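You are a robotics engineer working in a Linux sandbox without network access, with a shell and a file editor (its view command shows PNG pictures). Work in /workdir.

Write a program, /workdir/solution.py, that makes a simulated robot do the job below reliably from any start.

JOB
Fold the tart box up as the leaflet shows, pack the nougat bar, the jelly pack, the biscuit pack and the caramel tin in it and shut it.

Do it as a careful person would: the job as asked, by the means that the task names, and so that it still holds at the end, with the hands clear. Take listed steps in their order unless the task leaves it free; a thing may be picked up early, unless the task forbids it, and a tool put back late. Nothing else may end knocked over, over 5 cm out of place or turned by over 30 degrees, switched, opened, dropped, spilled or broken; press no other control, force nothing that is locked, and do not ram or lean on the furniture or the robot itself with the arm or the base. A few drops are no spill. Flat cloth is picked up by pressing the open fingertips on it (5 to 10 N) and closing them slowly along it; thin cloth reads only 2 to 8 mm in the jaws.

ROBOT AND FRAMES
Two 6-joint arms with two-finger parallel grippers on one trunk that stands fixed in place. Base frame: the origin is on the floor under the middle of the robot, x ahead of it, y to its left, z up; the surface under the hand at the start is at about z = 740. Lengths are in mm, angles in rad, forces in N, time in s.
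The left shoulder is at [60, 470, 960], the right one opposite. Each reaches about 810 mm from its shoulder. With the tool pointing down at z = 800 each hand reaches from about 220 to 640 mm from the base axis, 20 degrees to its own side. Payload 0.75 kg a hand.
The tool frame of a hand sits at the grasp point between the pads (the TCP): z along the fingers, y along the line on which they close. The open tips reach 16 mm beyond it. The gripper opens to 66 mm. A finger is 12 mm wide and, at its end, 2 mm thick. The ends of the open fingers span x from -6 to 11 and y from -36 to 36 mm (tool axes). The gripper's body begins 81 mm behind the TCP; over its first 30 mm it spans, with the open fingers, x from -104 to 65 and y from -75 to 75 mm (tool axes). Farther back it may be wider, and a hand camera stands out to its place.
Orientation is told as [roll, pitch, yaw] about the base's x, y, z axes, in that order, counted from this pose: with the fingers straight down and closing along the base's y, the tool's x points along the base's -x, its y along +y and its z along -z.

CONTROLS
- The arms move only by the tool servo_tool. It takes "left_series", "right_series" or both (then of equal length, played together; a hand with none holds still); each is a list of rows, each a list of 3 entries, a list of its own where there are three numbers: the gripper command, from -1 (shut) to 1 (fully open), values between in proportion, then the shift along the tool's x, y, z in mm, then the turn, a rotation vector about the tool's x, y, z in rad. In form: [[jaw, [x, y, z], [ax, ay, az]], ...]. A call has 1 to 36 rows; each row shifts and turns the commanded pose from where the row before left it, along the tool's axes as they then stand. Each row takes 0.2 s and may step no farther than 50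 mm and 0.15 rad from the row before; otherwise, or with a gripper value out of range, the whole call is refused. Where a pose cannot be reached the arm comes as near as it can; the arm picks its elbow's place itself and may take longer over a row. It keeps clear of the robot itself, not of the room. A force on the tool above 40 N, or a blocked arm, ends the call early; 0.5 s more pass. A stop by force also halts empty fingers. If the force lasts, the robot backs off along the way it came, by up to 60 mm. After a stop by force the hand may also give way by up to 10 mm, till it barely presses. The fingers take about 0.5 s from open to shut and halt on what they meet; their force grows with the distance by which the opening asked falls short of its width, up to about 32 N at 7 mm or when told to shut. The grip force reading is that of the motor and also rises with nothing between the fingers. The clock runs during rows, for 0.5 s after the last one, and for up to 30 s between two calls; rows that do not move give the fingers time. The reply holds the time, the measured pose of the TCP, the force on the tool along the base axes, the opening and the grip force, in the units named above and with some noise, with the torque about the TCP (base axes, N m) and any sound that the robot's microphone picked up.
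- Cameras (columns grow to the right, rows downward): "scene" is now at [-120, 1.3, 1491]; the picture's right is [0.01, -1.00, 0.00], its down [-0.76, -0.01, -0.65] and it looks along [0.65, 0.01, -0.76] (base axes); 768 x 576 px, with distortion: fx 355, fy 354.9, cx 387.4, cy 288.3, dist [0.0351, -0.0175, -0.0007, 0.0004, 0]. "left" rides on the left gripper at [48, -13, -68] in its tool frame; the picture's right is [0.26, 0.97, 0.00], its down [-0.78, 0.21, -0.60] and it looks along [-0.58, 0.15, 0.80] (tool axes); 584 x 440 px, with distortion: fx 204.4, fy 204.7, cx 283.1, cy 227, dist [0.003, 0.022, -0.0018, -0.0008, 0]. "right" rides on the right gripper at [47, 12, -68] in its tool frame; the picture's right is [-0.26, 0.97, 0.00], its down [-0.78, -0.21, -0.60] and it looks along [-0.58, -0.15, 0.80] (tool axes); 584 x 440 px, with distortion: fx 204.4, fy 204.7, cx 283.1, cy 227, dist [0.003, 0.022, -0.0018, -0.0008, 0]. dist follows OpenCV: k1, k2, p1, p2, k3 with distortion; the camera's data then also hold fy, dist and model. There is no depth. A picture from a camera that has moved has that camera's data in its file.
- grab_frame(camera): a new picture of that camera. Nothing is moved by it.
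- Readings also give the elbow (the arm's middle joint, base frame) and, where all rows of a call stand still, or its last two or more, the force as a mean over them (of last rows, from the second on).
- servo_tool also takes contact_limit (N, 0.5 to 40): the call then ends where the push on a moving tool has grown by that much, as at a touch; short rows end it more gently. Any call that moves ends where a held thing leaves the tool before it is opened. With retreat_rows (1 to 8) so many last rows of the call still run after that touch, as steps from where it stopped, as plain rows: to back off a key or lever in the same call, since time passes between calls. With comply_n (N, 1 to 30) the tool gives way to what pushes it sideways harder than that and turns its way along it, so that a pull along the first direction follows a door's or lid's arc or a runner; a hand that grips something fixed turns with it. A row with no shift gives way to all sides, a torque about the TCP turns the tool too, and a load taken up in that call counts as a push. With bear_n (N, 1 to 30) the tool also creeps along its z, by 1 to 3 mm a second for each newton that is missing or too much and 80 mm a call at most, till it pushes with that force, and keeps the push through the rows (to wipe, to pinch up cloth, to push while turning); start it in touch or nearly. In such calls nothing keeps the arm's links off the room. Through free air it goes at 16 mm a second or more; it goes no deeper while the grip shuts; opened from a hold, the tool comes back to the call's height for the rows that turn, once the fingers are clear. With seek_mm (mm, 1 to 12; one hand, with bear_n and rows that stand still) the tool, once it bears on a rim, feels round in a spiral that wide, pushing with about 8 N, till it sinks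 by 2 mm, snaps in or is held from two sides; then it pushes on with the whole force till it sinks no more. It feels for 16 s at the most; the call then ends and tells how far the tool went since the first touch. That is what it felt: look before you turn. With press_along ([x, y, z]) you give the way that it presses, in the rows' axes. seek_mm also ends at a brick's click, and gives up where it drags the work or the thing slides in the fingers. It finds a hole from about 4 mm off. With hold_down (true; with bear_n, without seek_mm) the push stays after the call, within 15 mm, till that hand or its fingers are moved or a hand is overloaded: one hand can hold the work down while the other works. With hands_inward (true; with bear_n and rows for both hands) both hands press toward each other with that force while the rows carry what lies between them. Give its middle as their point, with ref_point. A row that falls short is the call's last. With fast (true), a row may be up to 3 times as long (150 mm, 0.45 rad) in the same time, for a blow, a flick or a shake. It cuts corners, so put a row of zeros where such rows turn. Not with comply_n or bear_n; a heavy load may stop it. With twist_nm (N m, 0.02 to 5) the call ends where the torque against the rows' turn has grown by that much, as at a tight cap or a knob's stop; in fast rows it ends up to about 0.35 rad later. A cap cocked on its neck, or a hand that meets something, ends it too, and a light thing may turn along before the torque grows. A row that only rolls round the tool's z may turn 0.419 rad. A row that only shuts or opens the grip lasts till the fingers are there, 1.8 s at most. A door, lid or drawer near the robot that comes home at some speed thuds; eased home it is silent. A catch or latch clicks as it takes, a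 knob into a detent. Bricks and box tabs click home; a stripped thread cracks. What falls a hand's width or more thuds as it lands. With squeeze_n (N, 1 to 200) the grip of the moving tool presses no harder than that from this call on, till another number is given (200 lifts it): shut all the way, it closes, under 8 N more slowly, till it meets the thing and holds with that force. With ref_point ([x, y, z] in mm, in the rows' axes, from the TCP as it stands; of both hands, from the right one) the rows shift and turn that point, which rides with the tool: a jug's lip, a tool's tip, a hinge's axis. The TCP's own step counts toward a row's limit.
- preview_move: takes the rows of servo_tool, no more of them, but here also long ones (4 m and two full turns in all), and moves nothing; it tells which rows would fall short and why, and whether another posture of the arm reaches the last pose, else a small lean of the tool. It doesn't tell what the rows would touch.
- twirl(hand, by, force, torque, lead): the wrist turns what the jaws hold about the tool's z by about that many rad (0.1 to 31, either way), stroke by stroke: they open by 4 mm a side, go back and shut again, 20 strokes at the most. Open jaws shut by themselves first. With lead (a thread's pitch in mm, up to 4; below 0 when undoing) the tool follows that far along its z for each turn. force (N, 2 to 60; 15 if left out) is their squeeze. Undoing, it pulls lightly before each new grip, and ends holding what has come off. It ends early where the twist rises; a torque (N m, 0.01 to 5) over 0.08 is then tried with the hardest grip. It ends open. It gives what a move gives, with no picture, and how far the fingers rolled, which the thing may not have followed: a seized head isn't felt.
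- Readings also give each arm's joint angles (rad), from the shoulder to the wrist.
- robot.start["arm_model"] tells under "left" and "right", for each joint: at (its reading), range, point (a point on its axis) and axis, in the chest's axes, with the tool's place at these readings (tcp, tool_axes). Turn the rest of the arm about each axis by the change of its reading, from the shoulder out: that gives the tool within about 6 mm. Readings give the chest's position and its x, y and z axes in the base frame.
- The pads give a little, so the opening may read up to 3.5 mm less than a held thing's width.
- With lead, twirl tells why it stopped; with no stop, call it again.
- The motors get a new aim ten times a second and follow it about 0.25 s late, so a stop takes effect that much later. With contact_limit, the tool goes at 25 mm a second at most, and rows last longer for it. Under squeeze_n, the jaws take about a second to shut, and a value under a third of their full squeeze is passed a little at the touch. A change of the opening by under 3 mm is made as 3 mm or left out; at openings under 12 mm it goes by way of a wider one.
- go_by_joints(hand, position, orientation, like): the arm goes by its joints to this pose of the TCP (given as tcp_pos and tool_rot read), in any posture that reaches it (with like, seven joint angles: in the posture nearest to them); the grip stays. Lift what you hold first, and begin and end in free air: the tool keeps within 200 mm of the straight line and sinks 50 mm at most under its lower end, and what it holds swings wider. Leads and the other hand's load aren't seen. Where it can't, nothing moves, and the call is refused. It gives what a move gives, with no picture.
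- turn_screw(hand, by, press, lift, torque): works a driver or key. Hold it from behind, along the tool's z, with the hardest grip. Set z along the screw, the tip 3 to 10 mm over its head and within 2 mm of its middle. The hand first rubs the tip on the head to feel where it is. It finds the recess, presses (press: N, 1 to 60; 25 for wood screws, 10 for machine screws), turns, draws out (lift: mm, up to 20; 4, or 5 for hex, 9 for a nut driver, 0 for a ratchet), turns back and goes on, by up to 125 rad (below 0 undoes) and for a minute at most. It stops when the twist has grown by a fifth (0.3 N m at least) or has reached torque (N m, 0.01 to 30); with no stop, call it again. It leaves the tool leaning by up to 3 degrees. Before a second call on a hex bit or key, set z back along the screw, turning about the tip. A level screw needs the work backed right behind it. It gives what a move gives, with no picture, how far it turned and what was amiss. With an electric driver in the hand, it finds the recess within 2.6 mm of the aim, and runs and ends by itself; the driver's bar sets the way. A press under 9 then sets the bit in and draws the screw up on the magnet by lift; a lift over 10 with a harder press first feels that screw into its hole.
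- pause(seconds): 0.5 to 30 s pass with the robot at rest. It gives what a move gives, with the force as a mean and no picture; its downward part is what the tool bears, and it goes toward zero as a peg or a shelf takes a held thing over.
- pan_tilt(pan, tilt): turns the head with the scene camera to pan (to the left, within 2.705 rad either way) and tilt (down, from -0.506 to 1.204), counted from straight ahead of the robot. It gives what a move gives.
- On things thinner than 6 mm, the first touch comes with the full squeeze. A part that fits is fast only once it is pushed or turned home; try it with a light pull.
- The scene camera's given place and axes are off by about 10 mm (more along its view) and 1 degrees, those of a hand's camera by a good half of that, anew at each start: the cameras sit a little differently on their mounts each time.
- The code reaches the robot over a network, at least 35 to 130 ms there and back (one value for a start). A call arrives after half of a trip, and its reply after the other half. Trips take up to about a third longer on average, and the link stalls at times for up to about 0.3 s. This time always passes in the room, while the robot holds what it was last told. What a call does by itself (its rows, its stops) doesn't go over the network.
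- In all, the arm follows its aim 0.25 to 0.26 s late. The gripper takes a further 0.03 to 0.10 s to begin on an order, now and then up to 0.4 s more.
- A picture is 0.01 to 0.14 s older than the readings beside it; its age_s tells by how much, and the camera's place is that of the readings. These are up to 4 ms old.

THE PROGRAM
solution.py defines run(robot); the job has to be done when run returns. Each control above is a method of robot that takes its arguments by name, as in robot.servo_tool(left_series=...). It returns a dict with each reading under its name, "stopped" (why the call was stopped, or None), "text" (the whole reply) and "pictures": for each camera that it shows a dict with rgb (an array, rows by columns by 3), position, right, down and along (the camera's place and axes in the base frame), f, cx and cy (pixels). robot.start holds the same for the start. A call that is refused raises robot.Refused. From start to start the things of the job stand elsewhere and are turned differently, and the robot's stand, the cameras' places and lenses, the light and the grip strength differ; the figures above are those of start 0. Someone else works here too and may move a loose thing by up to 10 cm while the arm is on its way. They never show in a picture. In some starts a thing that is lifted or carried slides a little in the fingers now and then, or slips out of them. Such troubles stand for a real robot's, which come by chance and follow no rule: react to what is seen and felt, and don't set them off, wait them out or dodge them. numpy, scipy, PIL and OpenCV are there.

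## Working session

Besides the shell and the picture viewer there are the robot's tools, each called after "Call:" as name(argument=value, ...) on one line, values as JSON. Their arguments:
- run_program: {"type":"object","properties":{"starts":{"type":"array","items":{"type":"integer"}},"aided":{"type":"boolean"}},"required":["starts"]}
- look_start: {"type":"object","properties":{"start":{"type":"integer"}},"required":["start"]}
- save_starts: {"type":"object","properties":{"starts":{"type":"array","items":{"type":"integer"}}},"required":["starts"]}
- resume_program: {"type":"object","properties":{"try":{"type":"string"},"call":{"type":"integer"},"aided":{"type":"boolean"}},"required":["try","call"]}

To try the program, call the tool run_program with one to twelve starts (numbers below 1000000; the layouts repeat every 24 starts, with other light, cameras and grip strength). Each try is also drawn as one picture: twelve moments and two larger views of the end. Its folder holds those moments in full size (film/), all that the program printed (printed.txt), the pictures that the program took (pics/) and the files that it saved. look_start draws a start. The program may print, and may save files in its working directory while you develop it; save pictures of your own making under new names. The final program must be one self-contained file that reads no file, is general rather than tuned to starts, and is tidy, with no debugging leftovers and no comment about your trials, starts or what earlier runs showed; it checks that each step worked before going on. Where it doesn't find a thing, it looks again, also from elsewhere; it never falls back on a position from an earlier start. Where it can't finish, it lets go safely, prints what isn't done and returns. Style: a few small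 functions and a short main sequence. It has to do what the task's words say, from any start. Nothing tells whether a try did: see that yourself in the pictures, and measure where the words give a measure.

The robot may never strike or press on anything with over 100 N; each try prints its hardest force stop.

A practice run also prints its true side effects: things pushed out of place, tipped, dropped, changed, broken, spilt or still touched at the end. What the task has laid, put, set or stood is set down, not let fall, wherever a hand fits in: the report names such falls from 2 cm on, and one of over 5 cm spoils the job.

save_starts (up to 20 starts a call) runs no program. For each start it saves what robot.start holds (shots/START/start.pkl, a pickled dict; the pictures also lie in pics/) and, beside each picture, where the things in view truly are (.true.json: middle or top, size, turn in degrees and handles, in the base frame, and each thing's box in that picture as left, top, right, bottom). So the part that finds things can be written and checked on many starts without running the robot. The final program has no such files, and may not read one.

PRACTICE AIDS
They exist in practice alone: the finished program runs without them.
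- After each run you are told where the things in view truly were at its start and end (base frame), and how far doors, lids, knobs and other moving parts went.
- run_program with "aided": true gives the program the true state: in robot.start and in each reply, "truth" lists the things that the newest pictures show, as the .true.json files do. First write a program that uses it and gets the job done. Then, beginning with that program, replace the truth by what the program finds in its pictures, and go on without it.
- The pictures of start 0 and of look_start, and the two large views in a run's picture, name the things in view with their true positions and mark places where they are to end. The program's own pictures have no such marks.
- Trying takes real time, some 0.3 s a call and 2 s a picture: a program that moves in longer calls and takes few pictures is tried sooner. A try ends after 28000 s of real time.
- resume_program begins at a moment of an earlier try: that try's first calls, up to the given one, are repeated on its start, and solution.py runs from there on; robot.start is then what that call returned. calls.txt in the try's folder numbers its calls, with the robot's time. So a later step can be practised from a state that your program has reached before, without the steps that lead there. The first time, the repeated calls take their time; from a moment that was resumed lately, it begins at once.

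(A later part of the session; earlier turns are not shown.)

```bash
cd /workdir/dev; cat src/c_see.py src/d_card.py
```

```text
# ---------------------------------------------------------------- seeing

class View:
    """A picture with the camera that took it."""

    def __init__(self, picture, owner):
        self.owner, self.joints = owner, owner.joints
        self.given = vec(*picture['position']), np.column_stack([picture[k] for k in ('right', 'down', 'along')])
        self.position, self.axes = self.given
        self.focal, self.centre = vec(picture['f'], picture['fy']), vec(picture['cx'], picture['cy'])
        self.rgb = cv2.GaussianBlur(self.undistorted(picture['rgb'], picture['dist']), (0, 0), .6)

    def undistorted(self, rgb, distortion):
        lens = np.vstack([np.c_[np.diag(self.focal), self.centre], UP])
        return cv2.undistort(rgb.astype(np.float32), lens, vec(*distortion))

    def placed(self):
        self.position, self.axes = self.owner.camera(self)
        return self

    def copy_with(self, rgb):
        other = copy.copy(self)
        other.rgb = rgb
        return other

    def project(self, points):
        local = (points - self.position) @ self.axes
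        return local[..., :2] / np.maximum(local[..., 2:], 1) * self.focal + self.centre

    def colours(self, pixels=None):
        """Red, green and blue, everywhere or at these pixels; black outside the picture."""
        planes, gains = np.moveaxis(self.rgb, -1, 0), self.owner.gains
        red, green, blue = (gain * (plane if pixels is None else sample(plane, pixels)) for plane, gain in zip(planes, gains))
        clipped = np.clip((red / gains[0] - 235) / 15, 0, 1)
        return np.array([red + clipped * np.maximum(1.14 * green - red, 0), green, blue])

    def edges(self, pixels, normals, reach, strength):
        """Searches along each normal for the sharpest edge; strength rates it from the colours before and after."""
        steps = np.arange(-reach - 3, reach + 3.1, .5)
        colours = self.colours(pixels[:, None] + steps[:, None] * normals[:, None])
        score = strength(colours[..., :-12], colours[..., 4:-8], colours[..., 8:-4], colours[..., 12:])
        best = np.clip(score.argmax(1), 1, score.shape[1] - 2)
        low, peak, high = (score[np.arange(len(best)), best + k] for k in (-1, 0, 1))
        shift = steps[best + 6] + np.clip(.25 * (low - high) / np.minimum(low - 2 * peak + high, -1e-6), -.25, .25)
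        return (peak > 12) & (np.minimum(low, high) > 0), pixels + shift[:, None] * normals


def sample(plane, pixels):
    return map_coordinates(plane, np.moveaxis(pixels, -1, 0)[::-1], order=1)


def warmth(colours):
    """How much red outweighs green and blue."""
    return (colours[0] - .7 * colours[1] - .3 * colours[2]) / (colours.sum(0) + 40)


def is_card(colours):
    return (warmth(colours) > -.01) & (colours[0] - colours[2] > .045 * (colours.sum(0) + 40))


def is_table(colours):
    return (warmth(colours) < -.045) & (colours[0] < colours[2])


def balance(views):
    """Takes a camera's colour cast out, so that the table has its true teal."""
    colours = np.hstack([view.colours(view.project(ground((330, 600), (-600, 600), 8, 0).reshape(-1, 3))) for view in views])
    colours = colours[:, colours.sum(0) > 150]
    table = np.median(colours[:, warmth(colours) < np.percentile(warmth(colours), 35)], 1)
    views[0].owner.gains *= vec(.275, .365, .36) * table.sum() / table


def card_to_table(inside, before, after, outside):
    return (before[0] - before[2] - after[0] + after[2]) * is_card(inside) * is_table(outside)


def dark_to_bright(inside, before, after, outside):
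    return (after - before).mean(0) * (inside.mean(0) < 90)


def ground(x_range, y_range, cell, height):
    """A grid of points above the table."""
    return np.stack(np.broadcast_arrays(np.arange(*x_range, cell)[:, None], np.arange(*y_range, cell), TABLE + height), -1)


def match_shape(grid, seen, polygons, headings, rim, sectors, smear=(0, 0)):
    """Where a shape stands out most from every sector of the rim around it: (score, (x, y, heading of its Y)).
    The sides of a thick thing widen its shape by the smear either way."""
    cell = grid[1, 0, 0] - grid[0, 0, 0]
    half = int((np.linalg.norm(np.vstack(polygons), axis=1).max() + np.hypot(*smear) + rim) / cell) + 1
    rows, columns = np.mgrid[-half:half + 1, -half:half + 1]
    sector = (np.arctan2(rows, columns) / np.pi * sectors / 2 + .5) % sectors // 1
    disc = cv2.getStructuringElement(cv2.MORPH_ELLIPSE, (2 * int(rim / cell) + 1,) * 2)
    seen, best = seen.astype(np.float32), (-np.inf, None)
    for heading in headings:
        shape, turn = np.zeros(rows.shape, np.float32), vec((sin(heading), -cos(heading)), (cos(heading), sin(heading)))
        for corners in polygons:
            cells = np.vstack([corners @ turn + smear, corners @ turn - smear])[:, ::-1] / cell + half
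            cv2.fillConvexPoly(shape, cv2.convexHull(np.round(cells * 16).astype(np.int32)), 1, shift=4)
        around = cv2.dilate(shape, disc) - shape
        means = [cv2.matchTemplate(seen, part / part.sum(), cv2.TM_CCORR)
                 for part in [shape] + [around * (sector == k) for k in range(sectors)]]
        score = means[0] - np.max(means[1:], 0) / 2 - np.mean(means[1:], 0) / 2
        row, column = np.unravel_index(score.argmax(), score.shape)
        if score.max() > best[0]:
            best = score.max(), vec(*grid[row + half, column + half, :2], heading)
    return best


def normals_of(view, points, tangents, outward):
    """The points' pixels, and the picture's direction across each edge that leads outward."""
    pixels = view.project(points)
    normals = (view.project(points + tangents) - pixels)[:, ::-1] * (1, -1) + 1e-9
    return pixels, unit(normals) * np.sign(((view.project(points + outward) - pixels) * normals).sum(1))[:, None]


def adjust(terms, unknowns, tolerance):
    """Robust least squares, in place. A term is (the arrays it depends on, its misses in pixels);
    an unknown is (array, expected values, their spreads). Returns the misses."""
    for _ in range(2):
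        misses = [term() for _, term in terms]
        columns = []
        for array, _, spreads in unknowns:
            for k, spread in enumerate(spreads):
                array[k] += spread * 1e-3
                columns.append(np.concatenate([
                    (term() - miss) * 1e3 if spread and any(array is used for used in uses) else miss * 0
                    for (uses, term), miss in zip(terms, misses)]))
                array[k] -= spread * 1e-3
        J, miss = np.array(columns), np.concatenate(misses)
        weighted = J / (1 + (miss / tolerance) ** 2) / 9
        off = np.concatenate([(array - expected) / np.maximum(spreads, 1e-9) for array, expected, spreads in unknowns])
        step = np.linalg.solve(weighted @ J.T + np.eye(len(J)), weighted @ miss + off)
        for array, _, spreads in unknowns:
            array -= step[:len(array)] * spreads
            step = step[len(array):]
    return miss


# ---------------------------------------------------------------- the box

def both_halves(*corners):
    return [*corners, *[(-x, y) for x, y in corners[::-1]]]


def blank():
    """Each panel of the flat blank: its parent, a point of its crease, the way out from there, and its corners."""
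    panels = {
        'base': (None, (0, 0), (0, 1), both_halves((86.5, -91.6), (86.5, 91.6))),
        'front wall': ('base', (0, -91.6), (0, -1), both_halves((86.5, -142.5), (86.5, -91.6))),
        'wall top': ('front wall', (0, -142.5), (0, -1), both_halves((82.8, -149.5), (82.8, -142.5))),
        'inner wall': ('wall top', (0, -149.5), (0, -1), both_halves((82.8, -199.7), (82.8, -149.5))),
        'tabs': ('inner wall', (0, -199.7), (0, -1), both_halves((60, -202.3), (60, -199.7))),
        'back wall': ('base', (0, 91.6), (0, 1), both_halves((86.5, 91.6), (86.5, 142.6))),
        'lid': ('back wall', (0, 142.6), (0, 1), both_halves((82, 142.6), (82, 315.8))),
        'flap': ('lid', (0, 315.8), (0, 1), both_halves((77.5, 315.8), (65.3, 358.6)))}
    for where, s in (('near', -1), ('far', 1)):
        for name, parent, crease, out, corners in (
                ('side', 'base', (86.5, -55), (1, 0), [(86.5, -88.2), (138, -88.2), (138, 88.2), (86.5, 88.2)]),
                ('front ear', where + ' side', (112, -88.2), (0, -1),
                 [(88, -149), (125, -149), (136.2, -131), (136.2, -88.2), (88, -88.2)]),
                ('back ear', where + ' side', (112, 88.2), (0, 1),
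                 [(88, 88.2), (136.2, 88.2), (136.2, 128), (125, 146.5), (88, 146.5)]),
                ('wing', 'lid', (82, 245), (1, 0),
                 [(82, 149), (99, 154.3), (113, 171.5), (125.3, 198), (125.3, 293.4), (82, 308.5)])):
            panels[f'{where} {name}'] = (parent, (crease[0] * s, crease[1]), (out[0] * s, out[1]),
                                         [(x * s, y) for x, y in corners[::s]])
    return panels


PANELS = blank()
NAMES = list(PANELS)
THICKNESS = 3.


def slab(corners):
    """A panel's faces as rows of (normal, distance), and points along its edges as rows of (point, tangent)."""
    corners = np.c_[corners, np.zeros(len(corners))]
    faces, points = [vec(0, 0, 1, THICKNESS), vec(0, 0, -1, 0)], []
    for a, b in zip(corners, np.roll(corners, -1, 0)):
        length, tangent = np.linalg.norm(b - a), unit(b - a)
        faces.append(np.r_[np.cross(tangent, UP), np.cross(tangent, UP) @ a])
        for along in np.linspace(3, length - 3, int(length / 6) * (length > 12)):
            points += [np.r_[a + tangent * along + UP * z, tangent] for z in (.5, THICKNESS - .3)]
    return np.array(faces), np.array(points)


FACES, POINTS = zip(*(slab(corners) for *_, corners in PANELS.values()))
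CORNERS = [np.array([(x, y, z) for x, y in corners for z in (0, THICKNESS)]) for *_, corners in PANELS.values()]
OWNERS = np.repeat(np.arange(len(NAMES)), [len(points) for points in POINTS])
POINTS = np.vstack(POINTS)


class Box:
    """Where the box lies (x, y of its base's middle, and the direction of its Y) and how far each crease is folded."""

    def __init__(self, pose):
        self.pose, self.angles = vec(*pose), np.zeros(len(NAMES))

    def __getitem__(self, panel):
        return self.angles[NAMES.index(panel)]

    def __setitem__(self, panel, angle):
        self.angles[NAMES.index(panel)] = angle

    @property
    def axes(self):
        y = vec(cos(self.pose[2]), sin(self.pose[2]), 0)
        return np.column_stack([np.cross(y, UP) * np.sign(y[1]), y, UP])

    def way(self, x, y, z=0):
        return self.axes @ vec(x, y, z)

    def at(self, x, y, z=0):
        return vec(*self.pose[:2], TABLE) + self.way(x, y, z)

    def local(self, points):
        return (points - self.at(0, 0)) @ self.axes

    def placements(self):
        """For each panel the matrix and the shift that take it from the flat blank to its place."""
        creases = np.array([(*crease, THICKNESS / 2, out[1], -out[0], 0) for _, crease, out, _ in PANELS.values()])
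        turns, placed = spin(creases[:, 3:] * np.radians(self.angles)[:, None]), {None: (self.axes, self.at(0, 0))}
        for name, pivot, turn in zip(NAMES, creases[:, :3], turns):
            R, shift = placed[PANELS[name][0]]
            placed[name] = R @ turn, shift + R @ (pivot - turn @ pivot)
        return [np.array([placed[name][k] for name in NAMES]) for k in (0, 1)]

    def points(self, chosen):
        """Those of the points on the panels' edges, and their tangents."""
        R, shift = (each[OWNERS[chosen]] for each in self.placements())
        return (R @ POINTS[chosen, :3, None])[..., 0] + shift, (R @ POINTS[chosen, 3:, None])[..., 0]

    def depths(self, origin, rays):
        """For each panel, how far along the rays they meet it; infinite for a miss."""
        depths = []
        for faces, R, shift in zip(FACES, *self.placements()):
            slope = faces[:, :3] @ R.T @ rays.T + 1e-12
            meet = (faces[:, 3] - faces[:, :3] @ R.T @ (origin - shift))[:, None] / slope
            enter, leave = np.where(slope < 0, meet, 0).max(0), np.where(slope > 0, meet, np.inf).min(0)
            depths.append(np.where(enter < leave, enter, np.inf))
        return np.array(depths)

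    def outline_term(self, view, reach):
        """Finds the box's outline against the table near where it is expected, as a term for adjust."""
        points, tangents = self.points(slice(None))
        rays = points - view.placed().position
        across = unit(np.cross(rays, tangents))
        free = {k: np.isinf(self.depths(view.position, rays + across * k)).all(0) for k in (-6, -.3, .3, 6)}
        sign = 1. * (free[.3] & free[6]) - (free[-.3] & free[-6])
        chosen = np.flatnonzero(sign)
        pixels, normals = normals_of(view, points[chosen], tangents[chosen], (across * sign[:, None])[chosen])
        found, targets = view.edges(pixels, normals, reach, card_to_table)
        chosen, targets, normals = chosen[found], targets[found], normals[found]
        return ((self.pose, self.angles, view.owner.errors),
                lambda: ((view.placed().project(self.points(chosen)[0]) - targets) * normals).sum(1))


class Evidence:
    """What a picture tells of the box: where there is card and where table, and where edges run. The dark hands
    and the floor beyond the table tell nothing."""

    def __init__(self, view):
        self.view, colours = view, view.colours()
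        table = np.uint8(is_table(colours))
        level = np.percentile(colours[1][table > 0], 60) if table.any() else 100
        clear = cv2.morphologyEx(table * (colours[1] > .4 * level), cv2.MORPH_OPEN, np.ones((7, 7)))
        top, lit = np.zeros_like(table), colours[0] > P.dark * level
        if clear.any():
            cv2.fillConvexPoly(top, cv2.convexHull(cv2.findNonZero(clear)), 1)
        self.card = np.float32(is_card(colours) * lit * top) - table
        self.known = np.float32(cv2.erode(table | lit, np.ones((5, 5))))
        self.slopes = [[self.known * slope for slope in np.gradient(plane)[::-1]]
                       for plane in (np.log(colours[0] + 20), P.warm * warmth(colours))]

    def cover(self, box):
        """How many more pixels of card than of table the box's shape covers."""
        shape = np.zeros(self.card.shape, np.uint8)
        for corners, R, shift in zip(CORNERS, *box.placements()):
            pixels = np.int32(self.view.project(corners @ R.T + shift) * 16)
            cv2.fillConvexPoly(shape, cv2.convexHull(pixels), 1, shift=4)
        return cv2.mean(self.card, shape)[0] * cv2.countNonZero(shape)

    def sharpness(self, box, chosen):
        """How well the picture shows those edges of the box that face it, weighted by their length in pixels."""
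        points, tangents = box.points(chosen)
        visible = box.depths(self.view.position, points - self.view.position).min(0) > .995
        pixels = self.view.project(points[visible])
        along = self.view.project((points + tangents * 6)[visible]) - pixels + 1e-9
        normals = unit(along)[:, ::-1] * (1, -1)
        slope = np.hypot(*[sample(x, pixels) * normals[:, 0] + sample(y, pixels) * normals[:, 1] for x, y in self.slopes])
        return (np.minimum(slope / P.sat, 1) - P.base * sample(self.known, pixels)) @ np.minimum(np.linalg.norm(along, axis=1), 12)


class P:
    dark, warm, sat, edge, base = .4, 3, .12, 3, .3


def family(panel):
    """A panel and all that hang on it."""
    return [panel] + [member for name in NAMES if PANELS[name][0] == panel for member in family(name)]


def best_of(array, candidates, score):
    """Sets an array to the candidate with the highest score."""
    def rated(candidate):
        array[:] = candidate
        return score()
    array[:] = max(candidates, key=rated)


def foldings(box, panels, angles):
    """The box's angles with every choice for these panels. The narrow wall top goes along with the inner wall."""
    choices = np.array(list(itertools.product(angles, repeat=len(panels))))
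    candidates = np.tile(box.angles, (len(choices), 1))
    candidates[:, [NAMES.index(panel) for panel in panels]] = choices
    candidates[:, NAMES.index('wall top')] = np.clip(candidates[:, NAMES.index('inner wall')] * 1.3 - 35, 0, 85)
    return candidates


def fit_shape(box, evidence, panels, fold_first):
    """A copy of the box, folded and shifted in turn so that it covers the card in the pictures, and its score.
    Where nothing has been folded, nobody may have held it, and it is searched for all around."""
    def cover():
        return 4 * evidence[0].cover(box) + sum(each.cover(box) for each in evidence[1:])

    def shift(step, count, score):
        before, moves = box.pose.copy(), sorted(range(-count, count + 1), key=abs)
        best_of(box.pose, before + vec(*itertools.product(moves, moves, moves[:3])) * (step, step, step / 2.5), score)
        return (box.pose != before).any()

    box = copy.deepcopy(box)
    if fold_first:
        best_of(box.angles, foldings(box, panels[:2], range(0, 97, 12)), cover)
    else:
        shift(*(12, 3) if panels else (25, 4), lambda: evidence[0].cover(box))
    for step in (12, 6, 3):
        for _ in range(3):
            if not shift(step, 1, lambda: evidence[0].cover(box)):
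                break
    best_of(box.angles, foldings(box, panels[:2], range(0, 97, 6)), cover)
    return cover(), box


def fit_outline(box, views, panels, reaches):
    loose = [name in panels or box[name] != 0 and name != 'wall top' for name in NAMES]
    unknowns = [(box.pose, box.pose.copy(), vec(5, 5, 2)), (box.angles, box.angles.copy(), 4 * vec(*loose))]
    for reach in reaches:
        adjust([box.outline_term(view, reach * (1 if view.owner.name == 'scene' else 2)) for view in views], unknowns, .7)


def survey(box, views, panels=()):
    """Fits the box's pose and the angles of these panels to the pictures: roughly by its shape, then by its edges."""
    evidence = [Evidence(view) for view in views]
    _, rough = max((fit_shape(box, evidence, panels, first) for first in (True, False)), key=lambda fit: fit[0])
    box.pose[:], box.angles[:] = rough.pose, rough.angles
    for _ in range(2):
        fit_outline(box, views, panels, (3, 2))
        for panel in panels:
            chosen = np.isin(OWNERS, [NAMES.index(member) for member in family(panel)])
            best_of(box.angles, foldings(box, [panel], np.arange(-50 if 'ear' in panel else -2, 112, 1.5)),
                    lambda: sum(each.cover(box) + P.edge * each.sharpness(box, chosen) for each in evidence))
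    fit_outline(box, views, panels, (1.5,))


def find_blank(view):
    """The flat blank, by matching its shape to the picture as seen from above."""
    grid = ground((-200, 1050), (-750, 750), 5, 2)
    colours = view.colours(view.project(grid))
    score, pose = match_shape(grid, is_card(colours) * 1. - is_table(colours),
                              [corners for *_, corners in PANELS.values()], range(2, 360, 4), 25, 1)
    return Box(pose) if score > .95 else None
```

```bash
cd /workdir/dev; cat src/e_cal.py src/f_things.py src/g_moves.py
```

```text
# ---------------------------------------------------------------- calibration

# Edges of a finger as the hand's camera sees them: two points each, y counted from the pad, and the way outward.
FINGER = (((9.2, 2.9, 12.8), (12.7, 10.8, -4.8), (0, 1, 0)), ((6.8, 0, 15), (1, 0, 15), (0, 0, 1)),
          ((-1.3, 0, 12.8), (-4, 0, -4.8), (-1, 0, 0)))
# Where a hand looks on the blank (X, Y from its own end), from how far, its yaw, and its lean forward and inward.
GLANCES = ((0, 170, 170, -45, 0, 0), (-100, 40, 130, 0, 0, 30), (100, 50, 110, -90, 30, 0), (-90, 60, 70, -90, -15, 10),
           (90, 30, 70, 20, 25, 0), (100, 200, 80, -60, 25, 30), (-100, 190, 60, -120, 0, 25), (0, 10, 60, 0, 0, -20),
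           (90, 330, 110, -30, 35, 25), (-100, 330, 80, -90, 0, 38), (-60, 10, 55, -20, 0, 35), (110, 70, 55, -90, 40, 10))


def finger_term(arm, views, reach):
    """The open fingers' outline in a hand's pictures, which ties the camera to the fingertips."""
    view = views[0].copy_with(np.percentile([view.rgb for view in views], 80, axis=0))
    edges = [(np.linspace(a, b, 8) + (0, arm.width / 2, 0), unit(vec(*b) - a), vec(*out)) for a, b, out in FINGER]
    points, tangents, outward = (np.vstack([np.broadcast_to(edge[k], (8, 3)) * (1, s, 1) for edge in edges for s in (-1, 1)])
                                 for k in range(3))
    view.position, view.axes = arm.camera()
    pixels, normals = normals_of(view, points, tangents, outward)
    found, targets = view.edges(pixels, normals, reach, dark_to_bright)

    def misses():
        view.position, view.axes = arm.camera()
        return 3 * ((view.project(points) - targets) * normals).sum(1)[found]
    return (arm.errors,), misses


def glance_round(rig, box, arm, glances, height):
    """Pictures of the flat blank from a hand in various postures."""
    views, end = [], np.sign(box.way(0, 1)[1]) * arm.side
    for x, y, distance, yaw, forward, inward in glances:
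        along = unit(vec(np.tan(np.radians(forward)), -arm.side * np.tan(np.radians(inward)), -1))
        housing = vec(cos(yaw), arm.side * sin(yaw), 0)
        p = box.at(x, 78 + end * (280 - y)) - along * distance
        p[0] = np.clip(p[0], 300 + 2 * max(forward, 0), 500)
        p[2], R = max(p[2], TABLE + height), attitude(along, np.cross(along, housing), housing)
        try:
            if arm.posture(p, R)[4] > .45 and np.linalg.norm(p - along * WRIST - arm.shoulder) < 575:
                arm.travel(p, R, 66, height)
                views.append(rig.view(arm))
        except Failed:
            continue
    return views


def calibrate(rig, box, glances, height, reaches):
    """Fits the errors of the joint readings and of all cameras, and the blank's pose, to pictures of the blank."""
    views = {}
    for arm in rig.arms:
        views[arm] = glance_round(rig, box, arm, glances, height)
        arm.park()
        if len(views[arm]) < 4:
            raise Failed(f'the {arm.name} hand could not look at the blank')
        balance(views[arm])
    return fit_errors(rig, box, views, rig.view(rig.head), reaches)


def fit_errors(rig, box, views, scene, reaches):
    unknowns = [(arm.errors, 0, np.repeat([.02, .05, 4, .008], 3)) for arm in rig.arms]
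    unknowns += [(rig.head.errors, 0, np.repeat([10, .015], 3)), (box.pose, box.pose.copy(), vec(30, 30, 4))]
    for reach in reaches:
        terms = [box.outline_term(view, reach) for arm in rig.arms for view in views[arm]]
        terms += [finger_term(arm, views[arm], min(reach, 25)) for arm in rig.arms]
        misses = adjust(terms + [box.outline_term(scene, max(2, reach / 6))], unknowns, max(.7, reach / 5))
    if len(misses) < 300 or np.median(abs(misses)) > 1:
        raise Failed('the pictures of the blank do not agree')
    return misses


# ---------------------------------------------------------------- the things to pack

class Thing:
    """A thing to pack: its footprint, how its colour is told (0 to 1), and its place in the box."""

    def __init__(self, name, length, width, tint, slot):
        self.name, self.length, self.width, self.tint, self.slot = name, length, width, tint, slot
        self.packed = False
        self.pose = None                         # x, y and the direction of its length
        corners = [(cos(a) * width / 2, sin(a) * width / 2) for a in range(0, 360, 20)]
        self.corners = vec(*corners if length == width else both_halves((width / 2, -length / 2), (width / 2, length / 2)))

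    def at(self, height):
        return vec(*self.pose[:2], TABLE + height)

    def find(self, view, middle=(510, 0), extent=(290, 640)):
        """Looks for it within an extent around a middle, then more closely where it seems to be; tells if it is there."""
        for cell, step in ((4, 15), (1.5, 4)):
            grid = ground(*np.transpose([np.subtract(middle, extent) - 70, np.add(middle, extent) + 70]), cell, 9)
            colours, sight = view.colours(view.project(grid)), vec(*middle, TABLE) - view.position
            tint = np.clip(self.tint(colours), 0, 1)
            usual = np.minimum(cv2.medianBlur(np.uint8(tint * 255), int(60 / cell) * 2 + 1) / 255, .65)
            seen = np.maximum(tint - usual, 0) / (1 - usual)
            headings = range(0, 1 if self.length == self.width else 180, step)
            score, pose = match_shape(grid, seen, [self.corners], headings, 12, 4, sight[:2] / sight[2] * 9)
            middle, extent = pose[:2], (10, 10)
        self.score = score
        if score > .2:
            self.pose = pose
        return score > .2


def tinted(rule, dim=40):
    """Applies a rule to the shares of red, green and blue, which fade where the picture is dim."""
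    return lambda colours: rule(*colours / (colours.sum(0) + dim))


def things_to_pack():
    green = tinted(lambda r, g, b: (g - np.maximum(r, b) - .015) / .05)
    pink = tinted(lambda r, g, b: np.minimum(r - g - .015, b - g + .025) / .04)
    blue = tinted(lambda r, g, b: (b - np.maximum(r, g) - .02) / .05)
    orange = tinted(lambda r, g, b: np.minimum(r - b, np.minimum(3 * (g - b), 6 * (r - g))) / .19, 400)
    return [Thing('jelly pack', 65, 45, green, (-41, 39)), Thing('nougat bar', 85, 28, pink, (15, 32)),
            Thing('biscuit pack', 62, 48, blue, (-40, -39)), Thing('caramel tin', 51, 51, orange, (37, -46))]


# ---------------------------------------------------------------- moves on the box

def persist(rig, what, done, step, review, tries=3):
    """Repeats a step until the review after it shows it done. After a mishap the working hand backs out first."""
    for _ in range(tries):
        if done():
            return
        try:
            if rig.anchor and not rig.anchor[1].pinning:
                hold(*rig.anchor)
            step()
        except Failed as trouble:
            print(f'Trying again to {what}: {trouble}')
            for arm in rig.arms:
                if not arm.pinning:
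                    arm.back_out()
        review()
    if not done():
        raise Failed(f'could not {what}')


def overview(box, arm, panels):
    """Pictures from the head and from a hand, which first goes over the panel's crease unless it is holding something."""
    if not arm.pinning:
        end = np.sign(box.way(0, 1)[1]) * arm.side
        p = box.at(0, end * max([105] + [end * PANELS[panel][1][1] + 20 for panel in panels[:1]]), 115)
        arm.travel(p, arm.pointer(p, 10, box.way(0, end)), 66)
    return [arm.rig.view(arm.rig.head), arm.rig.view(arm)]


def look(box, arm, *panels):
    """Measures where the box lies now and how far these panels are folded."""
    survey(box, overview(box, arm, panels), panels)


def hold(box, arm, spot, lean, force):
    """Pins the box to the table with the fingertips, leaning to the arm's own end, while the other hand keeps clear."""
    arm.rig.anchor, p = (box, arm, spot, lean, force), box.at(*spot)
    R = arm.pointer(p, lean, box.way(0, 1) * np.sign(box.way(0, 1)[1]) * arm.side)
    for other in arm.rig.arms:
        if other is not arm:
            other.park()
    for part in (1, .8, .6):
        arm.travel(p, R, 4, 100)
        try:
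            arm.go((p + UP * 9,), (p + UP * 3,), (p,), (None, None, None, -UP * force * part), step=22)
            while np.linalg.norm(arm.force) > 31 and arm.load[2] < -10:
                arm.go((None, None, None, arm.load[:3] + UP * 4), ())
            arm.pinning = True
            return
        except Failed:
            continue
    raise Failed('could not hold the box down')


class Section:
    """An upright plane across a crease: u counts outward from the crease, z up from the table."""

    def __init__(self, box, arm, crease, out):
        self.origin, self.out = box.at(*crease), box.way(*out)
        along = np.cross(UP, self.out)
        self.housing = along * np.sign(along @ (self.origin - arm.shoulder))
        self.pitch, self.bias = 0, np.zeros(3)

    def within_reach(self, arm):
        """Leans the tool along the crease as far as the arm's reach asks."""
        while self.pitch < 25:
            p, R, _, _ = self.way(0, 22, 30, -3, 0)
            if np.linalg.norm(p - R[:, 2] * WRIST - arm.shoulder) < 588:
                break
            self.pitch += 1
        return self

    def way(self, finger, u, z, tilt, width, press=0, push=0, short=0):
        """The waypoint that has the inner finger (-1), the outer one (1) or their middle (0) at (u, z), pointing
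        outward by tilt; it presses down and pushes inward, and the jaws are told to shut by 'short' more."""
        across = self.out * cos(tilt) + UP * sin(tilt)
        along = (self.out * sin(tilt) - UP * cos(tilt)) * cos(self.pitch) + self.housing * sin(self.pitch)
        to_finger, force = across * width / 2 * finger, self.bias - UP * press - self.out * push
        return (self.origin + self.out * u + UP * (z + 5 * sin(self.pitch)) - to_finger,
                attitude(along, across, self.housing), max(0, width - short), np.r_[force, np.cross(to_finger, force)])

    def roll(self, inset, tilt, *rest, **more):
        """The waypoint that has the inner finger standing on the card, this far inside the crease."""
        return self.way(-1, -inset, THICKNESS + 2 * max(0, sin(tilt)), tilt, *rest, **more)

    def inset(self, arm):
        p, R = arm.pose
        return (self.origin - p) @ self.out + abs(R[:, 1] @ self.out) * arm.width / 2


def rim(length, angle):
    """Where a raised panel's lower rim lies, from the crease on the card's face."""
    return vec(length * cos(angle) + 1.5 * sin(angle), length * sin(angle) - 1.5 * cos(angle) - 1.5)


def span(length, inset, tilt, bite):
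    """The jaws' width as they tilt about the inner finger with the panel's rim on the outer one."""
    places = rim(length, np.arange(0, 170, .2)).T + vec(inset, 0)
    lifted = places @ vec(-sin(tilt), cos(tilt)) >= bite
    return places[lifted.argmax()] @ vec(cos(tilt), sin(tilt)) if lifted.any() else 20


# The stages of a stroke: tilt, squeeze, inward push and downward press.
FLAT_STROKE = ((1, 10, 7, 22), (5, 12, 9, 22), (10, 13, 10, 22), (20, 12, 10, 22), (36, 9, 6, 15))
RAISED_STROKE = ((20, 9, 5, 14), (45, 6, 4, 12))


def stroke(arm, section, length, angle, more=0):
    """Levers a panel up: the inner finger stands inside the crease, and the outer one lifts the rim.
    It pushes inward by 'more' than usual, and eases off where it drags the box."""
    radial, flat = unit((section.origin - arm.shoulder) * LEVEL), angle < 8
    stages = FLAT_STROKE if flat else RAISED_STROKE
    inset, tilt, press = min(62 - rim(length, angle)[0], 22), -3, stages[0][3]
    p, R, _, _ = section.roll(inset, tilt, 66)
    arm.travel(p, R, 66, 70)
    arm.go((p + UP * 9,), (p + UP * 3,), (p,), section.roll(inset, tilt, 66, press - 4), step=22)
    width, bite = vec((cos(tilt), sin(tilt)), (-sin(tilt), cos(tilt))) @ (rim(length, angle) + (inset, 0))
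    arm.go(section.roll(inset, tilt, width - 1, press, short=8), (), squeeze_n=8)
    section.bias = (radial * 7 - UP * 8) * np.clip(3 * radial @ section.out, 0, 1)
    for next_tilt, squeeze, push, press in stages:
        slack, standing = arm.width - span(length, inset, tilt, bite), section.inset(arm)
        arm.go(*[section.roll(standing, t, span(length, inset, t, bite) + slack, press, push + more, 9)
                 for t in np.linspace(tilt, next_tilt, 4)[1:]], angle=3, step=5, squeeze_n=squeeze)
        tilt, more = next_tilt, more - np.clip(section.inset(arm) - standing - 1.5, 0, 4)
        if flat and arm.grip < 1:
            break
    section.bias = np.zeros(3)
    if angle > 27:
        standing, widths = section.inset(arm), np.linspace(arm.width, 2, int(arm.width / 4) + 2)[1:]
        arm.go(*[section.roll(min(standing, max(3, (w - 2) / cos(tilt))), tilt, w, 8, short=4) for w in widths], (),
               squeeze_n=25)
    standing, width = section.inset(arm), arm.width
    parts = np.linspace(0, 1, int(max((66 - width) / 4.5, tilt / 5)) + 2)
    arm.go(*[section.roll(standing + 3 * k, tilt * (1 - k), width + (66 - width) * k, 5) for k in parts],
           (section.roll(standing + 3, 0, 66)[0] + UP * 70, None, None, NO_LOAD), squeeze_n=200)


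def crease_of(box, arm, panel):
    """The section across a panel's crease, and how far the panel reaches out from it."""
    _, crease, out, corners = PANELS[panel]
    return Section(box, arm, crease, out).within_reach(arm), max(np.subtract(corners, crease) @ out)


def lever_up(box, arm, panel, angle):
    """Strokes a flat panel up until it stays at this angle or more."""
    pushes = iter(range(0, 30, 3))
    persist(arm.rig, f'raise the {panel}', lambda: box[panel] >= angle,
            lambda: stroke(arm, *crease_of(box, arm, panel), box[panel], next(pushes) if box[panel] < 4 else 0),
            lambda: look(box, arm, panel), 9)


def set_crease(box, arm, panel, least, angle):
    """Presses a raised panel over, each time a little farther, until it stands upright by itself."""
    angles = iter(range(angle, 180, 4))
    persist(arm.rig, f'crease the {panel}', lambda: box[panel] > least,
            lambda: press_over(box, arm, panel, next(angles)), lambda: look(box, arm, panel))


def press_over(box, arm, panel, angle):
    """Bends a raised panel far inward and keeps it at that angle for a while, so that it springs back less."""
    section, length = crease_of(box, arm, panel)

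    def along(a):
        return section.out * cos(a) + UP * sin(a)

    def spot(a):
        radius = length - np.interp(a, (90, 135), (9, 17))
        return section.origin + section.housing * 15 + UP * 2 + along(a) * radius - along(a + 90) * 4.7

    start, push, shift = min(55, box[panel] - 18), 4, 0
    outside = spot(start) + section.out * 12
    arm.travel(outside, arm.pointer(outside, 36, -section.housing), 0)
    arm.go((outside,), *[(spot(a),) for a in np.linspace(start, angle - 8, 9)], step=10)
    for _ in range(10):
        arm.go((spot(angle) + along(angle) * shift, None, None, along(angle + 90) * push), ())
        miss = spot(angle) - arm.pose[0]
        if miss @ along(angle + 90) < 1:
            break
        push, shift = min(push + min(miss @ along(angle + 90), 4), 24), np.clip(shift + .4 * miss @ along(angle), -10, 10)
    arm.rig.wait(9)
    arm.go((spot(angle - 10), None, None, NO_LOAD), *[(spot(a),) for a in np.linspace(angle - 20, 60, 6)], step=15)
    arm.rise()


def swing_ear(box, arm, x, y, start, end):
    """Sweeps an ear far inward and holds it there for a while; x and y tell the corner. The outer finger's pad
    pushes low down, as a push higher up would tip the side over and dig the ear into the card."""
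    def way(a, z=13):
        p = box.at(x * (68 - 47 * sin(a) + 4 * cos(a)), y * (88.2 + 47 * cos(a) + 4 * sin(a)), z)
        return p, arm.pointer(p, 40, box.way(0, y))

    arm.travel(*way(start), 40)
    arm.go(way(start, 50), way(start))
    arm.go(*[way(a) for a in np.linspace(start, end, 16)[1:]], step=12)
    arm.rig.wait(8)
    arm.go(*[way(a) for a in (135, 120, 100, 80, 60)], way(50, 93))


def nudge_side(box, arm, x, start, end):
    """Pushes a raised side by its rim, with the fingertips going from one distance from the middle to another."""
    p = box.at(x * start, -45, 38)
    arm.travel(p, arm.pointer(p, 30, box.way(0, -1)), 0)
    arm.go((p,), (box.at(x * end, -45, 38),), (), (p,), step=10)
    arm.rise()


def roll_front(box, arm):
    """Sweeps the front wall up from under the inner wall and rolls that over the ears, resting half way so that the
    wall top stays bent. Then the jaws pinch the two walls together and push down, which draws the tabs into their slots."""
    way = Section(box, arm, (0, -91.6), (0, -1)).way

    def follow(*stages):
        arm.go(*[way(-1, *stage) for stage in stages], step=5, angle=4)

    if box['wall top'] + box['inner wall'] < 70:
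        p, R, _, _ = way(1, 120, 2, -36, 0)
        arm.travel(p, R, 0)
        arm.go((p + UP * 10,), (p,), way(1, 102, 2, -36, 0), step=15)
        sweep = [(a, np.interp(a, (32, 72), (98, 84))) for a in range(8, 73, 8)]
        arm.go(*[way(-1, r * cos(a) + 2, 3 + r * sin(a), a * .08 - 36, 0) for a, r in sweep], step=10)
        arm.go(*[way(-1, 28 - 18 * k, 83 + 6 * k, -30, 58 * k) for k in np.linspace(0, 1, 9)[1:]])
        follow((-8, 92, -30, 58, 2), (-21, 85, -34, 57, 2))
    else:                                        # it has sprung back half open
        arm.travel(*way(1, 70, 25, -45, 66)[:3], 110)
        arm.go(*[way(1, u, z, -45, 66) for u, z in ((70, 25), (30, 33), (12, 36))], step=10)
    follow((-28, 73, -40, 52, 2), (-28, 62, -42, 47, 3), (-26, 53, -40, 41, 4), (-24, 44, -28, 34, 4), (-25, 35, -12, 32, 4))
    arm.rig.wait(8)
    follow((-32, 27, -4, 38, 4), (-36, 19, 0, 41, 3), (-27, 14, 0, 32, 1, -2), (-18, 15, 0, 23, 0, -3), (-13, 16, 0, 16, 1, -3))
    for _ in range(4):
        arm.go(way(0, -5, 13, 0, 0, 3, -3), (), ())
        if arm.width < 9.5:
            break
    if arm.width > 14:
        raise Failed('the inner wall does not lie against the front wall')
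    z = arm.pose[0][2] - TABLE
    arm.go(way(0, -4, z, 0, 0), (), way(0, -4, z - 3, 0, 0, 22), (), (), squeeze_n=14)
    arm.go(way(0, -4, z, 0, 0, 4), (), way(0, -3, z, 0, 30), (), (), way(0, -3, 90, 0, 30), squeeze_n=200)


def press_tabs(box, arm, force):
    """Presses on the rolled wall's inner edge, so that its tabs click into the base."""
    way = Section(box, arm, (0, -91.6), (0, -1)).way
    arm.travel(*way(0, -6.5, 75, 0, 0)[:3], 75)
    arm.go(way(0, -6.5, 60, 0, 0), way(0, -6.5, 55, 0, 0))
    for part in (.3, .65, 1):
        arm.go(way(0, -6.5, 54, 0, 0, force * part), (), ())
    arm.rise()


def lift_lid(box, arm):
    """Lifts the lid by its flap until the back wall's crease gives, so that a finger fits under it."""
    way, flap = Section(box, arm, (0, 91.6), (0, 1)).way, box['flap'] + 3

    def grip(a, width, give=0, up=24):
        slope = a + flap - give
        return way(0, 223.2 * cos(a) + up * cos(slope), 1.5 + 223.2 * sin(a) + up * sin(slope), slope - 90, width)

    arm.travel(*grip(0, 30, up=70)[:3])
    arm.go(grip(0, 30, up=70), grip(0, 30), grip(0, 0), (), ())
    arm.go(*[grip(a, 0, a / 2) for a in np.linspace(0, 50, 8)[1:]], step=12)
    arm.rig.wait(4)
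    arm.go(*[grip(a, 0, a / 2 * (a - 13) / 37) for a in np.linspace(50, 13, 5)[1:]], step=12)
    arm.go(grip(13, 50), (), (), grip(13, 50, up=80))


def lower_lid(box, arm):
    """Sweeps the back wall up and the lid over until it is ajar, then keeps both there with the open jaws."""
    way = Section(box, arm, (0, 91.6), (0, 1)).way

    def on_lid(a, r, width=0, tilt=-38):
        off = 1.5 if width else 3.5
        return way(-1, off * cos(a) - r * sin(a), 52.4 + r * cos(a) + off * sin(a), tilt, width, 300 / r * sin(a), 300 / r * cos(a))

    arm.travel(*way(-1, 250, 14, -38, 0)[:3], 110)
    arm.go(way(-1, 250, 14, -38, 0), way(-1, 205, 14, -38, 0))
    arm.go(*[way(-1, 205 * cos(a) + 3 * sin(a), 1.5 + 205 * sin(a), -38, 0) for a in range(10, 91, 10)])
    arm.go(on_lid(6, 150), on_lid(14, 145), *[on_lid(a, 150 - a * .7) for a in range(22, 63, 8)], step=15)
    arm.go(on_lid(61, 90, 0, -22), on_lid(61, 75, 66, -20), on_lid(61, 48, 66, -20), on_lid(62, 48, 66), step=8)
    arm.go(on_lid(62, 48, 60), ())
    arm.pinning = True


def tuck_flap(box, arm):
    """Takes the lid's front corner in the open jaws, folds the flap in behind the front wall and pushes the lid down."""
    way = Section(box, arm, (0, 93), (0, -1)).way

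    def jaws(ajar, back, tilt, width, press=0):
        r = 173.2 - back
        return way(-1, r * cos(ajar) - 1.5 * sin(ajar), 52.3 + r * sin(ajar) + 1.5 * cos(ajar), ajar + tilt, width, press)

    p, arm.pinning, arm.rig.anchor = box.at(0, -88.5, 56), False, None
    if arm.goal[0][2] < TABLE + 70:
        arm.go((None, None, None, NO_LOAD), (p + box.way(0, -15, 10),), (p + box.way(0, -45, 30),))
    arm.go((p + box.way(0, -45, 135),))
    arm.go(jaws(45, 10, -55, 66), jaws(39, 15, -50, 66), jaws(33, 20, -45, 66), jaws(26, 20, -40, 66), step=12)
    arm.go(jaws(25, 28, -40, 52), jaws(24, 35, -37, 36.5), (), step=5)
    arm.go(*[jaws(ajar, 35, -37, 36.5) for ajar in (18, 13, 10.5)], step=6)
    arm.go(jaws(10, 35, -25, 48), jaws(10, 35, -18, 66), step=6)
    arm.go(jaws(4, 35, -15, 66, 3), jaws(1, 35, -15, 66, 4), jaws(.5, 35, -15, 66, 6), step=6)
    arm.rig.wait(8)
    arm.go(jaws(1, 35, -15, 66), (arm.goal[0] + box.way(0, -10, 60),), step=10)


def leave_lid(box, arm):
    p = arm.goal[0]
    arm.go((p + box.way(0, 10, 5), None, 66, NO_LOAD), (p + box.way(0, 50, 70),))
    arm.pinning = False
```

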